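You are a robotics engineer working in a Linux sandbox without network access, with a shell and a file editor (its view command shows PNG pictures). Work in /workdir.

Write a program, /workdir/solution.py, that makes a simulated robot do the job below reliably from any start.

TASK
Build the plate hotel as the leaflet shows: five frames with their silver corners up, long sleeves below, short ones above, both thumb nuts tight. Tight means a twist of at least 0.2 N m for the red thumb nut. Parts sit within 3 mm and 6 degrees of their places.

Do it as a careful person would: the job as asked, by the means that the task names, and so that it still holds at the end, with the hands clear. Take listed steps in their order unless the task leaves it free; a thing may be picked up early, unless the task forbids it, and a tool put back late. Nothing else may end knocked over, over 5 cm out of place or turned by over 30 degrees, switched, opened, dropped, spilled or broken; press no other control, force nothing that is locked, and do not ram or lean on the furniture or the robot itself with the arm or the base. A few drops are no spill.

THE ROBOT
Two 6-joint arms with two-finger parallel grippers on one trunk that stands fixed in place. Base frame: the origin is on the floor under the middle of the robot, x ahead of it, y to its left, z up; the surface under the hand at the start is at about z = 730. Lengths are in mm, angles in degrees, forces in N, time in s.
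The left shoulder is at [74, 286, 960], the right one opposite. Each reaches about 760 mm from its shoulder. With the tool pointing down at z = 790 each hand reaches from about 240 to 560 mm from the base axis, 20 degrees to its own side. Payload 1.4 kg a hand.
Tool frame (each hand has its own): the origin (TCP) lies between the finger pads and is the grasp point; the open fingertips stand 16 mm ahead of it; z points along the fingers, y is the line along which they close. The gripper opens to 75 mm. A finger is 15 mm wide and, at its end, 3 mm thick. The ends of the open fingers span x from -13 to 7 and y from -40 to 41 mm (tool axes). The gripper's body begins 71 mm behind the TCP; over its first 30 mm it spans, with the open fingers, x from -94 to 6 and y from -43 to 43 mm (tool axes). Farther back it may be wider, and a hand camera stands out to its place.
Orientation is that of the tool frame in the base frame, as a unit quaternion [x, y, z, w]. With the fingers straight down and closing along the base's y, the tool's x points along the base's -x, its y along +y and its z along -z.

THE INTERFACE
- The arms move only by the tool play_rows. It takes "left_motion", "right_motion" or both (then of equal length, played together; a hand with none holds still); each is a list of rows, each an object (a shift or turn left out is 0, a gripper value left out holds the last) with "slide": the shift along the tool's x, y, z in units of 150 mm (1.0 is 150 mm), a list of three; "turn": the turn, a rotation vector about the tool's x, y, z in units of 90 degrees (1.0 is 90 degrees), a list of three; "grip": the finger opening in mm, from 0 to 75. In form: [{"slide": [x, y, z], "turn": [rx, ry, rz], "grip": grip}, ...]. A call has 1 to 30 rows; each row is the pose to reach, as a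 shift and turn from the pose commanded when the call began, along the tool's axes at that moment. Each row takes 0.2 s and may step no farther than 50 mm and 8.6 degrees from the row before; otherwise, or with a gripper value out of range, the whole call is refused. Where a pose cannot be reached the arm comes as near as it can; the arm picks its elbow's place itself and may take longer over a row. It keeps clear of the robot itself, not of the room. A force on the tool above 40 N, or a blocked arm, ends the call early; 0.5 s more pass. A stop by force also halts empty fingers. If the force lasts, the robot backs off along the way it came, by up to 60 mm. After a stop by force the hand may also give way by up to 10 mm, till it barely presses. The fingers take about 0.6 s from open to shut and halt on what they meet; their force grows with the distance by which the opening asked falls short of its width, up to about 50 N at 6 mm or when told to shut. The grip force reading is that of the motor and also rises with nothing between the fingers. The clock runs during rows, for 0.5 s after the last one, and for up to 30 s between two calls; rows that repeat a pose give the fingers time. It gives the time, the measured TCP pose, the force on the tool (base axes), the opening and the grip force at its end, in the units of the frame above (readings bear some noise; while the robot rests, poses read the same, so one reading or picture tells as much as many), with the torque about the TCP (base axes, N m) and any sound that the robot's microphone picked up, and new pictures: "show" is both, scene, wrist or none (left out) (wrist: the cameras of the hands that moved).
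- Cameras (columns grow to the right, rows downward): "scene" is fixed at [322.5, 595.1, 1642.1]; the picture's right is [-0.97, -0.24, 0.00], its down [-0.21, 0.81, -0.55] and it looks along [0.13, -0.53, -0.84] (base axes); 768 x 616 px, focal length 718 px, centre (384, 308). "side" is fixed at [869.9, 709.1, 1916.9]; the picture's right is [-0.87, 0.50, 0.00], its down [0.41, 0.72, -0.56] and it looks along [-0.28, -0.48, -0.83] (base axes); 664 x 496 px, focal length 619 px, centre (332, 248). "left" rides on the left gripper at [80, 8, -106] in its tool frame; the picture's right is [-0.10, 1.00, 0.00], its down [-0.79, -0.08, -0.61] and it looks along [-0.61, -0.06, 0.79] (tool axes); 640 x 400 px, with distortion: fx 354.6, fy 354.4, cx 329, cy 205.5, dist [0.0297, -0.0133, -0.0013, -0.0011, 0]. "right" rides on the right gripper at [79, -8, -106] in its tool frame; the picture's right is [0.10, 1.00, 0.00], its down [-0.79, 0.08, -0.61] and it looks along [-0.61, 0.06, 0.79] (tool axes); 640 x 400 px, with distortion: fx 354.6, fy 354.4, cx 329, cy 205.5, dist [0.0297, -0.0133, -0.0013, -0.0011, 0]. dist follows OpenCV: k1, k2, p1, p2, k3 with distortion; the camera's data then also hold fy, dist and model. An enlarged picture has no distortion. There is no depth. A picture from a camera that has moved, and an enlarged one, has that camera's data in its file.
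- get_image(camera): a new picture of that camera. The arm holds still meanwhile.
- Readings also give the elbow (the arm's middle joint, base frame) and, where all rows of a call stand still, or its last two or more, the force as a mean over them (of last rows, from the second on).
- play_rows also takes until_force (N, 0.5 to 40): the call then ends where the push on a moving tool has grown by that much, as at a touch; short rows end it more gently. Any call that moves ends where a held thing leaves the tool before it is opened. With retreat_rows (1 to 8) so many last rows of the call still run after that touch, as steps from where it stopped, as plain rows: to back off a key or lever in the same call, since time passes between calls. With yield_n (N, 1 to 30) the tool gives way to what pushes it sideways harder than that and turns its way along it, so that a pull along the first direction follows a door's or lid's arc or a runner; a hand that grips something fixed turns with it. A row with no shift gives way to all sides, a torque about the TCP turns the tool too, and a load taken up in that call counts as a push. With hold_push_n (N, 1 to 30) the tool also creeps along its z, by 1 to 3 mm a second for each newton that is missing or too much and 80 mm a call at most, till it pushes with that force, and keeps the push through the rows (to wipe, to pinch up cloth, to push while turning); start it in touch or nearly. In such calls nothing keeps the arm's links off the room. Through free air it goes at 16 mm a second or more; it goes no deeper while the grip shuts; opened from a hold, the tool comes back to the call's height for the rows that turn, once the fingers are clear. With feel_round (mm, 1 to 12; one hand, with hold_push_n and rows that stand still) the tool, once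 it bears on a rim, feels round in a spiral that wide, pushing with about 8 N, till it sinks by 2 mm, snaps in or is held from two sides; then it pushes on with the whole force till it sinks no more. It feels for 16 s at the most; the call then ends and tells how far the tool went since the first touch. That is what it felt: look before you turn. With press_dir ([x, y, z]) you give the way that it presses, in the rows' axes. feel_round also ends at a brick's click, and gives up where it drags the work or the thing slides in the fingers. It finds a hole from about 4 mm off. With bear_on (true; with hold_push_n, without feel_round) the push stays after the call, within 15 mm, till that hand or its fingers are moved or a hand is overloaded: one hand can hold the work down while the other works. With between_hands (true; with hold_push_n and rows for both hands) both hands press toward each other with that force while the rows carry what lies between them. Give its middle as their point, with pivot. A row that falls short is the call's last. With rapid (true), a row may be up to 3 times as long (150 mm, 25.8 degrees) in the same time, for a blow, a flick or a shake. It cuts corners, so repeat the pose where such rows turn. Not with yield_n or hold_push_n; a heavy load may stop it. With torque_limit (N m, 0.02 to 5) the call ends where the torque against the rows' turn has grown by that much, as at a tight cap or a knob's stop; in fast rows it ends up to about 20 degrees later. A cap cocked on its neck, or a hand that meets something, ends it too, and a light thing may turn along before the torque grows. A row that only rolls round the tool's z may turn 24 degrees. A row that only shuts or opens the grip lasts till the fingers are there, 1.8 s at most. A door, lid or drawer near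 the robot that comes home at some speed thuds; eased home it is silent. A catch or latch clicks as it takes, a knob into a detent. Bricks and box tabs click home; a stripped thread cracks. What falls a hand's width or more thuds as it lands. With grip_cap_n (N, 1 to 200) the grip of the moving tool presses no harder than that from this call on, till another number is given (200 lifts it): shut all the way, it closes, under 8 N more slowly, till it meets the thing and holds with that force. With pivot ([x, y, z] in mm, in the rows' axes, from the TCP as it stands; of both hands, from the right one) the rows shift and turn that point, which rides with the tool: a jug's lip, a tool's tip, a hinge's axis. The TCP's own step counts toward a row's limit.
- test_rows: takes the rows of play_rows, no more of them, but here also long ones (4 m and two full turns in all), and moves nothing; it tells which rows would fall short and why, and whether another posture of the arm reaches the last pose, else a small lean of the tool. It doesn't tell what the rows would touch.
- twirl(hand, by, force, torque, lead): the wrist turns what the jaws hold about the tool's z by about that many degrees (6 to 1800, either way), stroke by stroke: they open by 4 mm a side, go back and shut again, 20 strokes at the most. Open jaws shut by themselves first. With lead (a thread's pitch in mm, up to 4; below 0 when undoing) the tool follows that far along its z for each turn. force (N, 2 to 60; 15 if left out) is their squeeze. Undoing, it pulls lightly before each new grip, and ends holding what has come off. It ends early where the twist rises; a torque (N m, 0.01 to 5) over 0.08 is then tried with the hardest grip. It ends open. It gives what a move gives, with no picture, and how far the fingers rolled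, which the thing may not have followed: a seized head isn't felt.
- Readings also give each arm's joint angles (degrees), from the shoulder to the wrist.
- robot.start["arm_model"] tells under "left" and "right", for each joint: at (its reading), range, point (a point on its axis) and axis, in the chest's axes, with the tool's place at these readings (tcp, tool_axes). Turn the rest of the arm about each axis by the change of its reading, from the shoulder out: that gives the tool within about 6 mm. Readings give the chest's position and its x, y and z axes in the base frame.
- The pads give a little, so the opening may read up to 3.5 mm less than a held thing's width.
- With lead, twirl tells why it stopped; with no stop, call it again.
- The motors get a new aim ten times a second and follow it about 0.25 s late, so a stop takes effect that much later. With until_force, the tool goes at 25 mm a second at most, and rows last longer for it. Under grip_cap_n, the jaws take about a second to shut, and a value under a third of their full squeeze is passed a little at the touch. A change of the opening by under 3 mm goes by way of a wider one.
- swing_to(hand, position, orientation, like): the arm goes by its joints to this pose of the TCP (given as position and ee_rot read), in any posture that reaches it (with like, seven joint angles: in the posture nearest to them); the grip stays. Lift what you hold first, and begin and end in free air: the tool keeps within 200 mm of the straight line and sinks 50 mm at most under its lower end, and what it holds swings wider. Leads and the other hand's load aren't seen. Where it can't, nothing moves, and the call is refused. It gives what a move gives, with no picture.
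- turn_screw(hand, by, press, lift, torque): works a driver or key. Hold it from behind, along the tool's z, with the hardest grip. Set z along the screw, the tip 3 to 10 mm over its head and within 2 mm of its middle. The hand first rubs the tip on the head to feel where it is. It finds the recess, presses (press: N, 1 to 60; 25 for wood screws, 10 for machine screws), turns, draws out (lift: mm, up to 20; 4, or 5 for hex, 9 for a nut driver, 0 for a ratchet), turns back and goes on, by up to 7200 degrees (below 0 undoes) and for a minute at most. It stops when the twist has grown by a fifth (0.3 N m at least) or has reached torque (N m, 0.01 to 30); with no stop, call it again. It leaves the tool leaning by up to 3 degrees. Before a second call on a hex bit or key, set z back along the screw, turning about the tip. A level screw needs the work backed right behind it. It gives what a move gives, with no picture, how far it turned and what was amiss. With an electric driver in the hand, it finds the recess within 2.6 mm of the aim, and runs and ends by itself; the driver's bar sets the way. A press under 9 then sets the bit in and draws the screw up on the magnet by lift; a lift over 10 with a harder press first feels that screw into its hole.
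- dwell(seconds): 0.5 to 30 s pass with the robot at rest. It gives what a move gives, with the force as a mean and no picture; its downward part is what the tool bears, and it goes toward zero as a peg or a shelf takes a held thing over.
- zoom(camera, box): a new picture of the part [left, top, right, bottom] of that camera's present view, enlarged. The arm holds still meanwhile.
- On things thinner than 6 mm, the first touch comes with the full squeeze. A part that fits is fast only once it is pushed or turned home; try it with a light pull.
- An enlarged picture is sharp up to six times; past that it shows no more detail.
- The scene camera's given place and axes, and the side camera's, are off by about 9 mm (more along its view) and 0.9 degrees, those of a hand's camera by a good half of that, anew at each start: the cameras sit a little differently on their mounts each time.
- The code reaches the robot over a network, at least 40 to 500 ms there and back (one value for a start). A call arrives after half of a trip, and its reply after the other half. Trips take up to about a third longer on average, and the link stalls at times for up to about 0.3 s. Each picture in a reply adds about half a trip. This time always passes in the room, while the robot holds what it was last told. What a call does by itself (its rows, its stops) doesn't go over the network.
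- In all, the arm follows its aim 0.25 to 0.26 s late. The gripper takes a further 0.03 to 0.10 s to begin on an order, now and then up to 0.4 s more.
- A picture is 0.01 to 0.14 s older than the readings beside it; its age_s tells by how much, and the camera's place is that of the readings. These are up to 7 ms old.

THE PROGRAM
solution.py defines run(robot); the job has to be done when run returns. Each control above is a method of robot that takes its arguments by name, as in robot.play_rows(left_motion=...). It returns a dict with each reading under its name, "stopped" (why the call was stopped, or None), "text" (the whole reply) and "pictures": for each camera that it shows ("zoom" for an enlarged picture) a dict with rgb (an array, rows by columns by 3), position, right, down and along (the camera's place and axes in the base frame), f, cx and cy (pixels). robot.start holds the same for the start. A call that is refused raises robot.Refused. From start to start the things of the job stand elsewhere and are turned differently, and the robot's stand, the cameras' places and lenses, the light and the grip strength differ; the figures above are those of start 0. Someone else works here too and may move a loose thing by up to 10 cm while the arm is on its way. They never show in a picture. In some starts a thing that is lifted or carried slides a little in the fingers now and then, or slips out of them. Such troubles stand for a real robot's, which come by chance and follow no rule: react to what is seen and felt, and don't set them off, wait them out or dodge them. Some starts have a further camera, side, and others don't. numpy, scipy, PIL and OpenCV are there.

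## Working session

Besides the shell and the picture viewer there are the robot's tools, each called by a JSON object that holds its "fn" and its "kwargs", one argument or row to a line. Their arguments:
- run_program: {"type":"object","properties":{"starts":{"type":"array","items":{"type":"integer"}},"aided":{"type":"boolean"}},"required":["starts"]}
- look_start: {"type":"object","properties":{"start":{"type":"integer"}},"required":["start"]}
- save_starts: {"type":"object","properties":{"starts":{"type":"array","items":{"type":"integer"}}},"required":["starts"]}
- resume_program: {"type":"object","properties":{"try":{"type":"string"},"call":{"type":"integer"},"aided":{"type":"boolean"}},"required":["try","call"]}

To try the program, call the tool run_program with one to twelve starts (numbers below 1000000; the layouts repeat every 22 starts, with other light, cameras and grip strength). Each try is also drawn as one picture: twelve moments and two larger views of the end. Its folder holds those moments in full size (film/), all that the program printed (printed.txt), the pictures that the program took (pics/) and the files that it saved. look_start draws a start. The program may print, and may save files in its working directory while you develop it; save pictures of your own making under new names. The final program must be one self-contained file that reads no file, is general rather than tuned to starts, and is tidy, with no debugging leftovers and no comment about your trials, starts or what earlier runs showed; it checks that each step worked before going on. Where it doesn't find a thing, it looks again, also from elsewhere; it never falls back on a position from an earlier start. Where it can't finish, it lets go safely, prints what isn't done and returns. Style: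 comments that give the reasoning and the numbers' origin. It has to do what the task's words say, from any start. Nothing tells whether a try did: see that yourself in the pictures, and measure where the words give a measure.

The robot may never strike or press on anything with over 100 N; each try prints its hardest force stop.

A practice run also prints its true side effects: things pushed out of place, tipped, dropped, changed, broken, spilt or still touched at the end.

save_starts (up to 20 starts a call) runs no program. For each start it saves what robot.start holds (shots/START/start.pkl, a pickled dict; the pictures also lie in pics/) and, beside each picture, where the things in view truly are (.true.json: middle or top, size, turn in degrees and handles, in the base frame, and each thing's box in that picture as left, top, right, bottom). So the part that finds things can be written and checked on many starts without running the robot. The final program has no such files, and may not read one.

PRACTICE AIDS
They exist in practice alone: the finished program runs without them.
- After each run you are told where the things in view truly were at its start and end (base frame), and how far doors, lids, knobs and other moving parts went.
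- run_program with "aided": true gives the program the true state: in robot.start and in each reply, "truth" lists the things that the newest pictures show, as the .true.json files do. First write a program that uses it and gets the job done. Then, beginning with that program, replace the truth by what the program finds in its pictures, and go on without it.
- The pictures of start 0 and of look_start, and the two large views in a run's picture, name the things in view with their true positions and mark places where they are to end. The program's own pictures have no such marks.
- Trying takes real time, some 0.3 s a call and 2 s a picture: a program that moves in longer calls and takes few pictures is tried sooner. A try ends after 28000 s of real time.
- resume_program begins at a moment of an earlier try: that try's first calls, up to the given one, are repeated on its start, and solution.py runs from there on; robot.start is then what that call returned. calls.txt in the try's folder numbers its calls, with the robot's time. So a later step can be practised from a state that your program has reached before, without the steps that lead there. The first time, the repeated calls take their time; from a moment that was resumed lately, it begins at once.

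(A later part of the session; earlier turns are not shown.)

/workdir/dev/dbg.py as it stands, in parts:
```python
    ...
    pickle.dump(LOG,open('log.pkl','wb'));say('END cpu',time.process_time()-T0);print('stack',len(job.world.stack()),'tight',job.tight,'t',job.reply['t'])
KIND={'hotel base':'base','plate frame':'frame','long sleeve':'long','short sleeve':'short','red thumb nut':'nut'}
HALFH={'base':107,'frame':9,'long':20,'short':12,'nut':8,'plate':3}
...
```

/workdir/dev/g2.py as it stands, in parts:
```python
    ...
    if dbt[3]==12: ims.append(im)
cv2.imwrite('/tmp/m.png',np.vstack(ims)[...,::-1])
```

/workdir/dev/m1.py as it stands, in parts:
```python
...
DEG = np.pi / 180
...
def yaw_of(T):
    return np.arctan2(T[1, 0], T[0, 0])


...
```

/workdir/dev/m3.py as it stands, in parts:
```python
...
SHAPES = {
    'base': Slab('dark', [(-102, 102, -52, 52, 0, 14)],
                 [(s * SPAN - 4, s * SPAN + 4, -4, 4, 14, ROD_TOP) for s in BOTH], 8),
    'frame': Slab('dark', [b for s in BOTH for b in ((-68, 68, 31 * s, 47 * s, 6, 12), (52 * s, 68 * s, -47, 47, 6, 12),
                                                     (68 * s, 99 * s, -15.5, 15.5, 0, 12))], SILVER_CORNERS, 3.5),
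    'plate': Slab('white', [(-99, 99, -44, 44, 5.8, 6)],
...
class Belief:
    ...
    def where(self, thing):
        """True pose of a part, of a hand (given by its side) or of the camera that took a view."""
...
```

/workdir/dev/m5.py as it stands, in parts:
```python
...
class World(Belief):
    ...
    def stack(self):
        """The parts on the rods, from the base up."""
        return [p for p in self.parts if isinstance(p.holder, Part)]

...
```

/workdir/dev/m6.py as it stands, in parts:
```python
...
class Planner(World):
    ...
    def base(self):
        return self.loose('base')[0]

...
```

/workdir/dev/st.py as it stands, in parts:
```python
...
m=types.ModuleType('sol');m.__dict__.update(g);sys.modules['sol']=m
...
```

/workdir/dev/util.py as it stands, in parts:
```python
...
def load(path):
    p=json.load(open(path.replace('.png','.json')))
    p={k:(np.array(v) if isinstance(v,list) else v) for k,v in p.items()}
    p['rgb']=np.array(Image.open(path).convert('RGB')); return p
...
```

```bash
cd /workdir/dev; sed -n 300,560p m6.py
```

```text
    def stances(self, part, side):
        """The poses that a part may be taken to stand at, as it looks alike in all of them."""
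        T, middle = self.where(part), self.middle(part)
        if part.kind == 'frame':
            return T @ pose(R=about(2, np.array([0, np.pi])))
        if abs(T[2, 2]) < .7:
            turn = about(2, np.arctan2(T[1, 2], T[0, 2])) @ about(1, np.pi / 2)
            turns = np.array([turn, turn @ about(2 if part.kind == 'nut' else 0, np.pi)])
        else:
            azimuths = bearing(side, middle)[1] + np.arange(-105, 106, 15) * DEG
            turns = about(2, azimuths) @ about(1, np.pi * (T[2, 2] < 0))
        # The pads set a part straight that leans a little toward one of them; otherwise the hand has to lean with it.
        x, y, z = (T[:3, 2] @ turns).T
        turns = (turns @ about(1, np.arctan(x / z)))[abs(y) < .25]
        return pose(middle - part.shape.height / 2 * turns[..., 2], turns)

    def holds(self, part):
        """All ways in which a hand can reach a loose part without meeting anything fixed, the cheapest first.

        A hand arrives within about 3 mm, so a loose part that is nearer than that to it is in its way."""
        out = []
        for side in SIGN:
            every = self.stances(part, side)
            for pitch in set(map(pitch_of, every)):
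                stances = every[[pitch_of(T) == pitch for T in every]]
                for grasp in grasps(part.kind, side, pitch):
                    q, cost = self.postures(side, np.array([stances, pose(HOVER * UP) @ stances]) @ grasp.coming)
                    for i in np.flatnonzero(np.isfinite(cost.sum(0))):
                        out.append(Hold(part, side, grasp, stances[i], grasp.cost + cost[:, i].max(),
                                        balls(side, q[:, i], grasp.opening).reshape(-1, 4)))
        if not out:
            return []
        cloud = np.array([hold.cloud for hold in out])
        # A part that lies where the leaflet was thought to stand shows that it isn't there.
        fixed = np.minimum(self.room_gaps(cloud)[:3].min(0), gap(cloud, part.shape, self.where(part)) + 3)
        for other in self.parts:
            if other is not part and other.holder not in SIGN:
                gaps = gap(cloud, *self.solid(other))
                if other.kind == 'plate':
                    fixed = np.minimum(fixed, gaps)
                for i in np.flatnonzero(gaps < 12):
                    out[i].cost += 12 - max(gaps[i], 0)
                    if other.kind == 'base' or other.holder is not None:
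                        out[i].shut_in |= gaps[i] < 8
                    elif gaps[i] < 3 and other.kind != 'plate':
                        out[i].blockers.append(other)
        for hold, least in zip(out, fixed):
            hold.failures = sum(map(hold.resembles, self.failed_holds))
            hold.cost += 2 * max(5 - least, 0) + 100 * len(hold.blockers) + 40 * hold.failures
        return sorted((hold for hold, least in zip(out, fixed) if least > .5), key=lambda hold: hold.cost)

    def threading(self, kind, side, held, width):
        """The cost of putting a part that is held so on a side's rod, and the azimuth to do it from."""
        azimuths = bearing(side, self.seat('nut', side, 0)[:3, 3])[1] + np.array([0, -12, 12]) * DEG
        seats = np.array([self.seat(kind, side, ROD_TOP + h, a) for a in azimuths for h in (24, -10)])
        q, cost = self.postures(side, seats @ held)
        cost = cost.reshape(-1, 2).max(1) + np.where(self.clearance(balls(side, q[1::2], width + 16)) > 0, 0, np.inf)
        return cost.min(), azimuths[cost.argmin()]

    def stroke(self, side, held):
        """The azimuths between which a hand can turn a nut on its rod, the anticlockwise one first."""
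        azimuths = bearing(side, self.seat('nut', side, 0)[:3, 3])[1] + np.arange(-75, 76, 5) * DEG
        poses, nuts = self.seat('nut', side, ROD_TOP - 5, azimuths) @ held, [p for p in self.stack() if p.kind == 'nut']
        q, cost = self.postures(side, poses)
        # Within 20 mm of full stretch the elbow turns so much that its lag makes the hand miss the nut's height.
        bad = (cost > 25) | (ik(side, poses)[1] < 20) | (self.clearance(balls(side, q, 44), but=nuts) < 4)
        first, last = (np.argmax(np.r_[half[1:], True]) for half in (bad[15:], bad[15::-1]))
        return azimuths[15 + first], azimuths[15 - last]

    def depth(self, side, held, kind, azimuth, opening):
        """The least height of its foot to which a hand can follow a part down its rod."""
        feet = np.linspace(ROD_TOP - 10, self.top(side) + .5, 30)
        q, cost = self.postures(side, np.array([self.seat(kind, side, foot, azimuth) for foot in feet]) @ held)
        bad = np.isinf(cost) | (self.clearance(balls(side, q, opening)) < 3)
        return feet[np.argmax(np.r_[bad[1:], True])]

    def best_hold(self, part, side):
        """The cheapest way for a side to take a part and thread it, with its cost."""
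        known, best = {}, (np.inf, None)
        for hold in self.holds(part):
            usable = hold.side == side and hold.grasp.use == 'thread' and not hold.shut_in and hold.failures < 3
            if usable and hold.cost < best[0]:
                if hold.grasp not in known:
                    known[hold.grasp] = self.threading(part.kind, side, hold.grasp.held, hold.grasp.width)[0]
                best = min(best, (hold.cost + known[hold.grasp], hold), key=lambda option: option[0])
        return best

    def fetching(self, part):
        """The ways to take a part only to put it elsewhere."""
        return [hold for hold in self.holds(part) if not hold.shut_in]

    def handy(self, part, sides):
        """Whether one of the sides can take a part and thread it, or any hand can stand a lying nut up."""
        if part.kind == 'nut' and self.where(part)[2, 2] < .7:
            return any(hold.can_rest(0) and hold.cost < 60 for hold in self.fetching(part))
        return min(self.best_hold(part, side)[0] for side in sides) < 90

    def spot(self, hold, pitch, sides, keep):
        """A free place at which this hold can set its part down at a pitch, and at which it is handy for the sides.

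        `keep` lists further shapes, with their poses, that it has to stay clear of."""
        part, side, lying = hold.part, hold.side, pitch % 180
        rise = part.shape.radius if lying else part.shape.height / 2
        grid = np.stack(np.meshgrid(np.arange(220, 700, 20.), np.arange(-480, 481, 20.), TABLE + rise), -1)
        poses = pose(grid[self.on_table(grid, 25), None], about(2, np.arange(24) * 15 * DEG) @ about(1, pitch * DEG))
        poses = poses.reshape(-1, 4, 4) @ pose(-part.shape.height / 2 * UP)
        q, cost = self.postures(side, poses @ hold.grasp.held)
        cost += self.postures(side, pose(HOVER * UP) @ poses @ hold.grasp.held)[1] / 4
        # A part is easiest to take some 420 mm from the shoulder, a frame across the arm, a lying sleeve along it.
        for served in sides:
            distance, direction = bearing(served, poses[:, :3, 3])
            axis = poses[:, :2, 2 if lying else 1]
            askew = abs(wrap(np.arctan2(axis[:, 1], axis[:, 0]) - direction, np.pi)) / DEG
            cost += (abs(distance - 420) / 5 + askew / 3 * bool(lying or part.kind == 'frame')) / len(sides)
        cost += norm(poses[:, :3, 3] - hold.stance[:3, 3]) / 40
        poses, q, cost = (a[np.isfinite(cost)] for a in (poses, q, cost))
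        skin = spread(part.shape.skin, poses)
        others = keep + [(p.shape, self.where(p)) for p in self.parts if p.holder is None and p is not part]
        free = np.min([gap(skin, *other) for other in others], 0)
        fits = (free > 7) & self.on_table(skin[..., :3], 15).all(1)
        cost += (FAR - free) + 60 * (free < 14) + np.where(fits, 0, np.inf)
        order = np.argsort(cost)[:min(np.isfinite(cost).sum(), 600)]
        order = order[self.clearance(balls(side, q[order], hold.grasp.opening), but=[part]) > .5]
        # Places that differ little from one that has been tried are passed over.
        tried, axis = [], 0 if part.kind == 'frame' else 2
        alike = lambda A, B: norm((A - B)[:3, 3]) < 25 and norm((A - B)[:3, axis]) < .3
        for T in poses[order]:
            if len(tried) < 30 and not any(alike(T, old) for old in tried):
                with self.supposing(part, T), self.supposing(self.base(), self.site):
                    if self.handy(part, sides):
                        return T
                tried.append(T)
        return None

    def towing(self, hold):
        """The clearest shift by which a hold can slide its frame 70 mm toward the shoulder."""
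        def freedom(shift):
            moves = pose(np.outer([.5, 1], shift))
            hand = balls(hold.side, ik(hold.side, moves @ hold.pose)[0], hold.grasp.opening)
            frame = spread(hold.part.shape.skin, moves @ hold.stance)
            return min(12, *(self.gaps(cloud, but=[hold.part])[1:].min() for cloud in (hand, frame)))

        direction = bearing(hold.side, hold.stance[:3, 3])[1]
        return max(-70 * about(2, direction + np.array([0, -20, 20, -40, 40, -55, 55]) * DEG)[..., 0], key=freedom)

    def station(self):
        """The way along which to drag the base, with the hands' hauls, and the parts to fetch away before that.

        Where the base may stay there are no hauls."""
        start, room = self.where(self.base()), self.room()
        # The base's side clears the peg plate from 110 mm on.
        goals = [flat(room[0, 3] + x, y, yaw * DEG)
                 for x in (110, 145, 180) for y in range(-150, 151, 30) for yaw in (72, 90, 108)]
        turns = [(T, wrap(yaw_of(T) + half - yaw_of(start))) for T in goals for half in (0, np.pi)]
        ways = np.array([sweep(start, T, turn) for T, turn in [(start, 0)] + turns if abs(turn) < 115 * DEG])
        cost, chores = np.zeros(len(ways)), [[] for _ in ways]
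        for i, T in enumerate(ways[:, -1]):
            rods = sorted(apply(T, [(end * SPAN, 0, 0) for end in BOTH]), key=lambda p: -p[1])
            # Beyond 585 mm from its shoulder a hand has no room to turn a nut; it takes frames square to the base.
            far = max(bearing(side, rod)[0] for side, rod in zip(SIGN, rods))
            askew = abs(wrap(yaw_of(T) - np.pi / 2, np.pi)) / DEG
            cost[i] = max(far - 500, 0) + 2 * askew + 300 * (far > 585 or askew > 20)
        # Dragging has to pay for itself, the more so with parts on the rods.
        cost[1:] += 110 + 40 * len(self.stack()) + norm(ways[1:, -1] - start)[:, :3].sum(1) / 20
        for part in self.loose('plate', 'frame', 'long', 'short', 'nut'):
            skins = spread(apply(self.where(part), part.shape.skin), inv(ways.reshape(-1, 4, 4)))
            gaps = TOWER.distance(skins[..., :3]).min(1).reshape(len(ways), -1)
            swept = gaps.min(1) < np.minimum(10, gaps[:, 0] - 2)
            if part.kind == 'plate':
                cost[swept] = np.inf
                continue
            holds = self.holds(part)
            now = min([hold.cost for hold in holds if not hold.shut_in], default=np.inf)
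            cloud = np.array([hold.cloud for hold in holds[::len(holds) // 40 + 1]])
            for i in np.flatnonzero(np.isfinite(cost)):
                if swept[i] or gaps[i, -1] < 1 or holds and gap(cloud, TOWER, ways[i, -1]).max() < 10:
                    # For a frame it is hard to find another place.
                    cost[i] += min(20 + 50 * (part.kind == 'frame') + now / 2, 900)
                    chores[i].append((now, part))
        for site in self.failed_sites:
            cost += 1000 * (norm(ways[:, -1, :3, 3] - site[:3, 3]) < 50) * [bool(some) for some in chores]
        for i in cost.argsort()[:np.isfinite(cost).sum()]:
            first = [part for now, part in sorted(chores[i], key=lambda chore: chore[0]) if now < np.inf]
            hauls = self.hauls(ways[i], first) if i else None
            if hauls or i == 0:
                say('station', i, ways[i, -1, :2, 3], yaw_of(ways[i, -1]) / DEG, cost[i], 'best', cost.min(), 'stay', cost[0], [(p.kind, self.where(p)[:2, 3].round(), round(c, 0)) for c, p in chores[i]])  # DEV
                self.site = ways[i, -1]
                return ways[i], hauls, first

    def hauls(self, way, but):
        """How both hands can drag the base along a way, once the parts `but` are gone; None if they can't.

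        The lower they hold the rods the less the base tips, but the nearer the cameras come to the table."""
        options, own = {side: [] for side in SIGN}, [self.base()] + self.stack()
        heights = [h for h in (90, 110, 135, 165, 195) if h > max(map(self.top, SIGN)) + 25]
        for side in SIGN:
            for height, tilt, aside in product(heights, (42, 50, 58, 64), (-20, 0, 20)):
                haul = Haul(side, np.sign(way[-1, 1, 0]) * SIGN[side], height, tilt, aside)
                q, cost = self.postures(side, np.r_[haul.poses(way[:1], 45), haul.poses(way), haul.poses(way[-1:], 45)])
                if np.isfinite(cost).all():
                    cloud = balls(side, q, 40)
                    if min(gap(c[None], SHAPES['base'], T)[0] for c, T in zip(cloud[1:], way)) > 5:
                        spare = self.clearance(cloud, but + own).min()
                        options[side].append((cost.max() + height / 4 + 3 * max(15 - spare, 0), haul, cloud, spare))
        pairs = product(*([option for option in options[side] if option[3] > 6] for side in SIGN))
        for a, b in sorted(pairs, key=lambda pair: pair[0][0] + pair[1][0])[:150]:
            # The robot's own guard stops the arms while the balls are still 25 mm apart.
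            if all(gap(x[None], Cloud(y + [0, 0, 0, 20]))[0] > 20 for x, y in zip(a[2], b[2])):
                return a[1], b[1]
        return None

    def viewpoint(self, side, points, busy):
        """A posture from which a side's camera sees the points well, across the line of the other, busy hand."""
        aim, worker = points.mean(0), self.cloud(OTHER[side], busy[None])[0]
        azimuth, rise, distance, pitch, aside = (a.ravel() for a in np.meshgrid(
            np.arange(24) * 15 * DEG, np.array([18, 30, 44]) * DEG, [240, 300, 370], np.array([16, 28]) * DEG,
            np.array([-18, 0, 18]) * DEG))
        # The camera looks 38 degrees off the fingers, which fill the far half of its picture.
        eyes = aim - distance[:, None] * tool(aim, azimuth, np.pi / 2 - rise)[:, :3, 2]
        T = tool(eyes, azimuth + aside, np.pi / 2 - rise - pitch) @ pose(-self.mounts[side][:3, 3])
        q, cost = self.postures(side, T)
        line = fk(OTHER[side], busy)[:3, :3] @ [0, 1, 0]
        cost += distance / 12 + rise / DEG / 4 + 15 * abs(aside) - 40 * (about(2, azimuth)[:, :, 0] @ line) ** 2
        q, cost, T, eyes = (a[np.isfinite(cost)] for a in (q, cost, T, eyes))
        cloud = balls(side, q, 75)
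        cost += np.where(np.minimum(self.clearance(cloud), gap(cloud, Cloud(worker + [0, 0, 0, 20]))) > 25, 0, np.inf)
        shown = self.views_of(side, T, points) & ~self.behind(eyes, points, worker[worker[:, 3] > 2])
        cost += 80 * (1 - shown.mean(1)) + 30 * sum(norm(eyes - eye) < 90 for eye in self.failed_views)
        if not np.isfinite(cost).any():
            raise Mishap('the %s hand finds no place to look from' % side)
        return q[cost.argmin()]

    def distrust(self, side):
        """Have later viewpoints keep away from where a hand's camera is now."""
        self.failed_views.append(apply(self.where(side), self.mounts[side][:3, 3]))

    def views_of(self, side, T, points):
        """Which points a hand's camera has in view from each tool pose; it sees 42 by 29 degrees to each side."""
        X = spread(points, inv(T @ self.mounts[side]))
        return (abs(X[..., :2]) < X[..., 2:3] * [.8, .5]).all(-1)

    @staticmethod
    def behind(eyes, points, cloud):
        """Which points the balls hide from each eye."""
        rays = (points - eyes[:, None])[:, :, None]
        to = (cloud[:, :3] - eyes[:, None])[:, None]
        t = np.clip((rays * to).sum(-1) / (rays * rays).sum(-1), 0, 1)
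        return (norm(to - t[..., None] * rays) < cloud[:, 3]).any(-1)
```

```bash
cd /workdir/dev; cat m4.py; cat st.py; sed -n 1,60p m1.py
```

```text
# ---------------------------------------------------------------- moving and looking

def paced(side, path, stride):
    """Rows along a path of joint angles: one for each stride in mm, shorter ones at both ends."""
    fine = np.concatenate([np.linspace(a, b, 12, endpoint=False) for a, b in zip(path, path[1:])] + [path[-1:]])
    change = np.diff(fk(side, fine), axis=0)
    # A turn of the hand or of a joint counts as the way of a point 250 mm off its axis.
    turn = np.maximum(norm(norm(change[:, :3, :3])) / np.sqrt(2), abs(np.diff(fine, axis=0)).max(1))
    # Near full stretch the readings trail the elbow, by 0.3 s at a bend of 20 degrees and as 1 / bend^2 beyond.
    # A hand would dip by centimetres unnoticed, so the elbow is slowed till it trails by under a degree.
    stretch = 12 * stride * abs(np.diff(1 / np.maximum(fine[:, 2] - STRAIGHT, .2)))
    way = np.r_[0, np.cumsum(np.max([norm(change[:, :3, 3]), 250 * turn, stretch], 0))]
    shares = np.r_[.6, np.ones(int(way[-1] / stride)), .45, .15]
    return np.stack([np.interp(way[-1] * np.cumsum(shares) / shares.sum(), way, q) for q in fine.T], -1)


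class Rig:
    """The robot with what is believed of it: moves to true poses and takes pictures."""

    def __init__(self, robot):
        self.robot, self.reply = robot, robot.start
        if restore(self): return  # DEV
        self.arms = {side: Arm(side, robot.start) for side in SIGN}
        self.world = Planner(self.arms)
        self.views = {name: View(name, picture) for name, picture in robot.start['pictures'].items()}
        for side, arm in self.arms.items():
            self.world.mounts[side] = inv(arm.read_pose) @ self.views[side].given

    def note(self, reply):
        """Take in the readings of a reply."""
        self.reply = reply
        for arm in self.arms.values():
            arm.read(reply)

    def take_charge(self, side):
        """Swing to where the hand is: that is the one move after which its command is known for certain."""
        arm = self.arms[side]
        q = np.clip(arm.q + arm.lead(arm.q), LOW, HIGH)
        T = fk(side, q)
        position, orientation = T[:3, 3].tolist(), Rotation.from_matrix(T[:3, :3]).as_quat().tolist()
        try:
            self.note(self.robot.swing_to(hand=side, position=position, orientation=orientation,
                                          like=self.reply[side + '_joint angles']))
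        except self.robot.Refused:
            say('swing refused', side)  # DEV
            return
        arm.command, arm.way, arm.astray = q, np.zeros(6), bool(self.reply['stopped'])

    def send(self, tracks, grip=None, **options):
        """Play tracks of joint commands, of equal length; grip is an opening for all hands that take part."""
        tracks = {side: np.clip(track, LOW, HIGH) for side, track in tracks.items()}
        tracks = subdivided(tracks, {side: self.arms[side].command for side in tracks})
        grip = {} if grip is None else {'grip': float(grip)}
        for i in range(0, max(map(len, tracks.values())), 30):
            rows = {s + '_motion': rows_for(s, self.arms[s].command, t[i:i + 30], grip) for s, t in tracks.items()}
            self.note(self.robot.play_rows(**rows, **options))
            for side, track in tracks.items():
                self.arms[side].command = track[i:i + 30][-1]
                self.arms[side].astray |= 'short by' in self.reply['text']
            log(self)  # DEV
            if self.reply['stopped']:
                # A stop sets the commands of both arms to about where they are.
                for arm in self.arms.values():
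                    arm.command, arm.astray = arm.q, True
                raise Mishap(self.reply['stopped'])
        for arm in self.arms.values():
            arm.pass_to(arm.q)

    def follow(self, paths, grip=None, free=True, **options):
        """Lead arms along paths of true joint angles.  In free air they have to arrive."""
        tracks = {}
        for side, path in paths.items():
            if self.arms[side].astray:
                self.take_charge(side)
            tracks[side] = self.arms[side].commands([q - self.world.slack(side, q) for q in np.r_[path, path[-1:]]])
        self.send(tracks, grip, **options)
        for side in paths if free else ():
            arm = self.arms[side]
            # The friction model errs by up to about 2 degrees; twice that means that something is in the way.
            if abs(arm.strain()).max() > 4 * DEG:
                arm.astray = True
                say('held up', arm.strain() / DEG)  # DEV
                raise Mishap('the %s arm is held up' % side)

    def go(self, side, T, stride=30., **options):
        """Move a hand along the straight line to a pose."""
        q, room = ik(side, blend(self.world.where(side), T, 6))
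        if room[-1] < 3:
            raise Mishap('the %s hand cannot reach so far' % side)
        self.follow({side: paced(side, np.r_[[self.world.joints(side)], q], stride)}, **options)

    def rise(self, side, height, stride):
        """Lift a hand straight up, by as much of this height as its reach allows."""
        poses = shifted(self.world.where(side), np.outer(np.linspace(0, height, 12), UP))
        self.go(side, poses[np.argmax(np.r_[ik(side, poses[1:])[1] < 6, True])], stride, free=False)

    def together(self, poses, stride, **options):
        """Move both hands in step through equally many poses."""
        paths = {side: np.r_[[self.world.joints(side)], ik(side, T)[0]] for side, T in poses.items()}
        rows = max(len(paced(side, path, stride)) for side, path in paths.items())
        t = np.interp(np.arange(1, rows + 1), [0, rows - 1, rows], [0, 1 - .3 / rows, 1])
        self.follow({side: np.stack([np.interp(t, np.linspace(0, 1, len(q)), q) for q in path.T], -1)
                     for side, path in paths.items()}, **options)

    def travel(self, side, q, **options):
        """Move an arm to a posture, round all that is in the way."""
        if abs(q - self.world.joints(side)).max() > 2 * DEG or options:
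            path = self.world.route(side, q)
            if path is None:
                self.rise(side, 50, 12)
                path = self.world.route(side, q)
            if path is None:
                raise Mishap('there is no clear way for the %s arm' % side)
            self.follow({side: paced(side, path, 36.)}, **options)

    def grip(self, sides, opening, **options):
        """Set the fingers' opening while the arms hold still."""
        self.send({side: [self.arms[side].command] for side in sides}, opening, **options)

    def grips(self, side, width):
        """Whether the opening fits a thing of this width; the pads give by up to 3.5 mm."""
        return -4.5 < self.arms[side].opening - width < 2

    def shut(self, sides, width, force=200):
        """Close on things of this width, and tell whether they are held.  Fingers that start late get more time."""
        for _ in range(3):
            self.grip(sides, 0, grip_cap_n=force)
            if all(self.arms[side].opening < width + 1 for side in sides):
                break
        return all(self.grips(side, width) for side in sides)

    def nudge(self, side, step):
        """Turn some joints a little.  The others get a command in the middle of their friction, and so stay."""
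        arm, way, rows = self.arms[side], np.sign(step), 1 + int(abs(step).max() / (.35 * DEG))
        first = arm.q + arm.lead(arm.q) + way * (arm.friction(arm.q) + LASH * (1 - way * arm.play))
        arm.way, arm.moved = np.where(way != 0, way, arm.way), way != 0
        self.send({side: [first + step * (k + 1) / rows for k in range(rows)]})

    def trim(self, side, goal, points, tolerance, tries, weights):
        """Bring points of the tool to where they lie at the goal pose; gives what is left, in mm times the weights.

        Each joint that moves errs, the elbow most, so the fewest and lightest joints do it."""
        arm, owed = self.arms[side], np.zeros(6)
        for attempt in range(tries + 1):
            T = self.world.where(side)
            here = apply(T, points)
            miss = (apply(goal, points) - here) @ weights.T
            turn = T[:3, :3] @ untwist(inv(T) @ goal)[3:]
            say('   trim', (apply(goal, points) - here).ravel(), turn / DEG)  # DEV
            if norm(miss).max() < tolerance or attempt == tries:
                return norm(miss).max()
            places, axes = chain(side, arm.q)[1:]
            A = np.concatenate([weights @ np.cross(axes, p - places).T for p in here] + [30 * axes.T])
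            b, options = np.r_[miss.ravel(), 30 * turn], []
            for used in np.array(list(np.ndindex((2,) * 6)))[1:]:
                step = used * np.linalg.solve((A * used).T @ (A * used) + 15 ** 2 * np.eye(6), (A * used).T @ b)
                risk = norm(A.T) * used * JUDDER * np.where(np.sign(step) == arm.way, 1, 1.3)
                options.append((norm(A @ step - b) ** 2 + risk @ risk, step))
            # A joint that stuck gets the last step on top, or at least its judder.
            step, before = min(options, key=lambda o: o[0])[1], arm.q
            step = step + owed * (owed * step > 0)
            self.nudge(side, step)
            owed = np.sign(step) * np.maximum(abs(step), JUDDER) * (abs(arm.q - before) < .3 * abs(step))

    def sink(self, side, depth):
        """Lower a hand by its shoulder alone: at the height of the rod tips that is straight down."""
        places, axes = chain(side, self.arms[side].q)[1:]
        self.nudge(side, depth * np.eye(6)[1] / -np.cross(axes[1], self.world.where(side)[:3, 3] - places[1])[2])

    def jiggle(self, side, point):
        """Shake a hole down its chamfer: press a point of the tool down with 4 N while a side force of 2.5 N circles.

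        That is half of what would tip the base.  The elbow is left to stick; the others are led past their friction."""
        arm = self.arms[side]
        T, places, axes = chain(side, arm.q)
        bend = lambda force: (np.cross(apply(T, point) - places, force) * axes).sum(1) / 1000 / STIFFNESS
        pressing = arm.q + arm.lead(arm.q) + bend(-4 * UP) + arm.friction(arm.q) * np.eye(6)[1]
        asides = [bend(2.5 * turn[:, 0]) for turn in about(2, np.arange(9) * 45 * DEG)]
        friction = arm.friction(arm.q) * [1, 0, 0, 1, 1, 1]
        arm.way, arm.moved = np.zeros(6), np.zeros(6, bool)
        self.send({side: [pressing + aside + np.sign(aside) * friction for aside in asides] + [pressing]})

    def view_of(self, camera, picture):
        view = View(camera, picture)
        if camera in SIGN:
            # A hand camera's data tell the arm's pose more finely, and more lately, than the readings.
            arm = self.arms[camera]
            arm.q = ik(camera, view.given @ inv(self.world.mounts[camera]))[0]
            arm.pass_to(arm.q)
        return view

    def look(self, camera):
        reply = self.robot.get_image(camera=camera)
        TRUTH[:] = reply.get('truth') or []  # DEV
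        return self.view_of(camera, reply['pictures'][camera])

    def zoom(self, camera, points, margin):
        """Enlarge the part of a camera's view that shows these points of the room, with a margin in mm."""
        view = self.views[camera]
        X = apply(inv(self.world.where(view)), points)
        uv, pad = view.px(X), margin * view.f[0] / max(X[:, 2].min(), 50)
        half = np.clip(((np.ptp(uv, axis=0) / 2 + pad) / view.size).max(), 1 / 12, .5) * view.size
        middle = np.clip((uv.min(0) + uv.max(0)) / 2, half, view.size - half)
        box = [int(v) for v in np.r_[middle - half, middle + half]]
        return self.view_of(camera, self.robot.zoom(camera=camera, box=box)['pictures']['zoom'])
"""load a saved state: from st import *; job=state(run,t)"""
from env import *
import types,re
g=build('m1','m2','m3','m5','m6','m4','m7','dbg');globals().update(g)
m=types.ModuleType('sol');m.__dict__.update(g);sys.modules['sol']=m
def state(run,t,call=None):
    L=[l.split() for l in open('/workdir/runs/%s/say.txt'%run) if 'STATE' in l and float(l.split()[0])<=t] if call is None else [[0,0,call]]
    d=pickle.load(open('/workdir/runs/%s/state_%s.pkl'%(run,L[-1][2]),'rb'))[0]
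    for p in d['world'].parts: p.shape=SHAPES[p.kind]
    vars(d['world']).setdefault('wary',False);vars(d['world']).setdefault('mirages',[]);vars(d['world']).setdefault('failed_sites',[])
    return types.SimpleNamespace(**d)
def logat(run,t): return min(pickle.load(open('/workdir/runs/%s/log.pkl'%run,'rb')),key=lambda e:abs(e['t']-t))
def near(run,t,side):
    j=state(run,t);w=j.world;a=logat(run,t)[side];w.arms[side].q=a['q'];q=w.joints(side);c=balls(side,q[None],a['open'])
    print('pad',apply(fk(side,q),PAD),'tilt',np.arccos(-fk(side,q)[2,2])/DEG,'room',w.room_gaps(c).ravel(),'lowest',(c[0,:,2]-c[0,:,3]).min())
    for p in w.parts:
        s,T=w.solid(p);d=s.distance(apply(inv(T),c[0,:,:3]))-c[0,:,3]
        if d.min()<25: print('  ',p.kind,T[:3,3],round(d.min(),1),'ball',d.argmin(),c[0,d.argmin()])
    return j
def picture(run,t,camera):
    """first picture of that camera taken after t; only the first and last ones of a run are kept"""
    d='/workdir/runs/%s/'%run
    calls=[float(l.split()[1]) for l in open(d+'calls.txt') if l.split()[-1] in('get_image','zoom')]
    files=sorted((f for f in glob.glob(d+'pics/*.png') if not os.path.basename(f).startswith('000')),key=lambda f:int(os.path.basename(f).split('_')[0]))
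    n=[int(os.path.basename(f).split('_')[0]) for f in files];k=int(np.diff(n).argmax())+1 if len(files)<len(calls) else len(files)
    pairs=list(zip(calls[:k],files[:k]))+(list(zip(calls[k-len(files):],files[k:])) if k<len(files) else [])
    for c,f in pairs:
        if t-.15<c<t+6 and f.endswith(camera+'.png'):
            p=json.load(open(f[:-4]+'.json'));p['rgb']=cv2.imread(f)[...,::-1].copy();return p
def replay(run,t,camera,name=None):
    j=state(run,t);w=j.world;L=[e for e in pickle.load(open('/workdir/runs/%s/log.pkl'%run,'rb')) if e['t']<=t+.06][-1]
    for s,a in w.arms.items(): a.q,a.opening,a.load=L[s]['q'],L[s]['open'],L[s]['load'];a.play=L[s]['way']*1.;a.passed=a.q
    v=View(camera,picture(run,t,name or camera))
    if camera in SIGN: w.arms[camera].q=ik(camera,v.given@inv(w.mounts[camera]))[0]
    return j,w,v
from contextlib import contextmanager
from functools import lru_cache
from itertools import product

import cv2
import numpy as np
from scipy.spatial.transform import Rotation

DEG = np.pi / 180
UP = np.array([0., 0., 1.])
# The table's height, from the robot's description.
TABLE = 730.


# ---------------------------------------------------------------- poses

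def rot(v):
    return cv2.Rodrigues(np.asarray(v, float))[0]


def about(axis, angle):
    """Rotation matrices about a coordinate axis, for any array of angles."""
    c, s = np.cos(angle), np.sin(angle)
    R = np.zeros(np.shape(angle) + (3, 3))
    i, j = (axis + 1) % 3, (axis + 2) % 3
    R[..., axis, axis] = 1
    R[..., i, i] = R[..., j, j] = c
    R[..., j, i], R[..., i, j] = s, -s
    return R


def pose(p=(0, 0, 0), R=np.eye(3)):
    p = np.asarray(p, float)
    T = np.zeros(np.broadcast_shapes(p.shape[:-1], R.shape[:-2]) + (4, 4))
    T[..., :3, :3], T[..., :3, 3], T[..., 3, 3] = R, p, 1
    return T


def flat(x, y, yaw=0., z=TABLE):
    """The pose of a thing that lies level."""
    return pose([x, y, z], about(2, yaw))


def inv(T):
    R = np.swapaxes(T[..., :3, :3], -1, -2)
    return pose(-(R @ T[..., :3, 3:])[..., 0], R)


def apply(T, X):
    return np.asarray(X, float) @ T[:3, :3].T + T[:3, 3]


def twist(x):
    """The pose for a shift and a rotation vector, six numbers in all."""
    return pose(x[:3], rot(x[3:]))


def untwist(T):
    return np.r_[T[:3, 3], Rotation.from_matrix(T[:3, :3]).as_rotvec()]
```

```bash
cd /workdir/dev; export OMP_NUM_THREADS=1; cat > s1.py <<'E'
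from st import *
import glob
ims=[]
for f in sorted(glob.glob('/workdir/runs/036_start*/shots.pkl')):
    fell,shots=pickle.load(open(f,'rb'))
    name=f.split('start')[1][:4]
    w=shots[0][2]
    for p in w.parts: p.shape=SHAPES[p.kind]
    b=w.where(w.base())
    tr={}
    for n,v,ww,t in shots:
        for x in t:
            if x['name']=='plate frame' and (x['tilt']>1 or abs(x['centre'][2]-739)>1.5): tr[tuple(x['centre'])]=x
    print(name,'fell',fell,'base',b[:2,3],yaw_of(b)/DEG,'stack',len(w.stack()),[s[0] for s in shots])
    for x in tr.values(): print('    ',{k:v for k,v in x.items() if k not in('name','box')})
    v=[s[1] for s in shots if s[0]=='scenezoom'][0]
    im=cv2.resize(v.rgb,(480,385));im=(255*(im/255.)**.7).astype(np.uint8);cv2.putText(im,name,(5,25),0,.8,(255,0,0),2)
    ims.append(im)
while len(ims)%4: ims.append(ims[0]*0)
cv2.imwrite('/tmp/m.png',np.vstack([np.hstack(ims[i:i+4]) for i in range(0,len(ims),4)])[...,::-1])
E
rm -f /tmp/m.png; python3 s1.py
```

```text
3083 fell [496.24 -74.81 962.03] base [489.25 -74.73] 91.7488289153069 stack 0 ['scene', 'scenezoom', 'side', 'sidezoom', 'left', 'left', 'left', 'left', 'right', 'right', 'right', 'right']
     {'centre': [535.0, -107.0, 750.0], 'size': [198.0, 94.0, 18.0], 'yaw': -63.0, 'tilt': 3, 'foot_top_z': [736.0, 763.0]}
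3088 fell [580.11 -11.35 973.74] base [583.53  -6.96] 92.80046129015531 stack 0 ['scene', 'scenezoom', 'side', 'sidezoom', 'left', 'left', 'left', 'left', 'right', 'right', 'right', 'right']
     {'centre': [526.0, 13.0, 748.0], 'size': [198.0, 94.0, 18.0], 'yaw': -106.0, 'tilt': 170, 'foot_top_z': [729.0, 767.0]}
3090 fell [536.21  40.47 985.88] base [568.79   4.76] 89.84594131114237 stack 0 ['scene', 'scenezoom', 'side', 'sidezoom', 'left', 'left', 'left', 'left', 'right', 'right', 'right', 'right']
     {'centre': [456.0, 71.0, 759.0], 'size': [198.0, 94.0, 18.0], 'yaw': -76.0, 'tilt': 172, 'foot_top_z': [735.0, 782.0]}
3105 fell [502.93  -6.46 998.03] base [489.17 -73.94] 91.96387443191156 stack 0 ['side', 'sidezoom', 'scene', 'scenezoom', 'left', 'left', 'left', 'left', 'right', 'right', 'right', 'right']
     {'centre': [506.0, -1.0, 758.0], 'size': [198.0, 94.0, 18.0], 'yaw': -97.0, 'tilt': 12, 'foot_top_z': [738.0, 779.0]}
3110 fell [579.96 -16.35 958.13] base [582.29  -8.47] 92.66048255931635 stack 0 ['scene', 'scenezoom', 'side', 'sidezoom', 'left', 'left', 'left', 'left', 'right', 'right', 'right', 'right']
     {'centre': [519.0, 105.0, 754.0], 'size': [198.0, 94.0, 18.0], 'yaw': -67.0, 'tilt': 2, 'foot_top_z': [743.0, 765.0]}
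3112 fell [556.53  23.63 982.87] base [569.11   5.43] 89.86653160990551 stack 0 ['scene', 'scenezoom', 'side', 'sidezoom', 'left', 'left', 'left', 'left', 'right', 'right', 'right', 'right']
     {'centre': [470.0, -4.0, 749.0], 'size': [198.0, 94.0, 18.0], 'yaw': -60.0, 'tilt': 177, 'foot_top_z': [735.0, 764.0]}
3127 fell [498.58 -75.51 966.8 ] base [489.37 -73.7 ] 92.03617643842627 stack 3 ['side', 'sidezoom', 'scene', 'scenezoom', 'left', 'left', 'left', 'left', 'right', 'right', 'right', 'right']
     {'centre': [495.0, -67.0, 753.0], 'size': [198.0, 94.0, 18.0], 'yaw': -87.0, 'tilt': 0, 'foot_top_z': [744.0, 762.0]}
     {'centre': [537.0, -106.0, 769.0], 'size': [198.0, 94.0, 18.0], 'yaw': -81.0, 'tilt': 43, 'foot_top_z': [724.0, 814.0]}
3132 fell [544.36  20.07 986.28] base [582.23  -8.03] 92.64186963138232 stack 3 ['scene', 'scenezoom', 'side', 'sidezoom', 'left', 'left', 'left', 'left', 'right', 'right', 'right', 'right']
     {'centre': [467.0, 42.0, 746.0], 'size': [198.0, 94.0, 18.0], 'yaw': -97.0, 'tilt': 175, 'foot_top_z': [728.0, 765.0]}
     {'centre': [591.0, 7.0, 753.0], 'size': [198.0, 94.0, 18.0], 'yaw': -86.0, 'tilt': 0, 'foot_top_z': [744.0, 762.0]}
3134 fell [567.53   6.59 967.72] base [569.62   3.09] 90.04191001016851 stack 3 ['scene', 'scenezoom', 'side', 'sidezoom', 'left', 'left', 'left', 'left', 'right', 'right', 'right', 'right']
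     {'centre': [568.0, -4.0, 805.0], 'size': [198.0, 94.0, 18.0], 'yaw': -91.0, 'tilt': 0, 'foot_top_z': [796.0, 814.0]}
     {'centre': [568.0, -3.0, 753.0], 'size': [198.0, 94.0, 18.0], 'yaw': -91.0, 'tilt': 0, 'foot_top_z': [744.0, 762.0]}
3149 fell [ 497.   -126.07  990.38] base [490.99 -73.71] 92.7182468481396 stack 3 ['scene', 'scenezoom', 'side', 'sidezoom', 'left', 'left', 'left', 'left', 'right', 'right', 'right', 'right']
     {'centre': [496.0, -67.0, 753.0], 'size': [198.0, 94.0, 18.0], 'yaw': -87.0, 'tilt': 0, 'foot_top_z': [744.0, 762.0]}
     {'centre': [504.0, -118.0, 764.0], 'size': [198.0, 94.0, 18.0], 'yaw': -81.0, 'tilt': 4, 'foot_top_z': [748.0, 781.0]}
3154 fell [578.73 -14.63 968.73] base [581.68  -9.34] 92.67513814932445 stack 6 ['side', 'sidezoom', 'scene', 'scenezoom', 'left', 'left', 'left', 'left', 'right', 'right', 'right', 'right']
     {'centre': [498.0, -14.0, 750.0], 'size': [198.0, 94.0, 18.0], 'yaw': -96.0, 'tilt': 11, 'foot_top_z': [729.0, 771.0]}
     {'centre': [591.0, 7.0, 805.0], 'size': [198.0, 94.0, 18.0], 'yaw': -86.0, 'tilt': 0, 'foot_top_z': [796.0, 814.0]}
     {'centre': [591.0, 7.0, 753.0], 'size': [198.0, 94.0, 18.0], 'yaw': -86.0, 'tilt': 0, 'foot_top_z': [744.0, 762.0]}
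3156 fell [545.84 -27.19 981.6 ] base [569.03   3.35] 89.61825765110417 stack 6 ['scene', 'scenezoom', 'side', 'sidezoom', 'left', 'left', 'left', 'left', 'right', 'right', 'right', 'right']
     {'centre': [568.0, -3.0, 805.0], 'size': [198.0, 94.0, 18.0], 'yaw': -91.0, 'tilt': 3, 'foot_top_z': [794.0, 817.0]}
     {'centre': [548.0, -59.0, 874.0], 'size': [198.0, 94.0, 18.0], 'yaw': -107.0, 'tilt': 74, 'foot_top_z': [774.0, 973.0]}
     {'centre': [568.0, -3.0, 753.0], 'size': [198.0, 94.0, 18.0], 'yaw': -91.0, 'tilt': 0, 'foot_top_z': [744.0, 762.0]}
```

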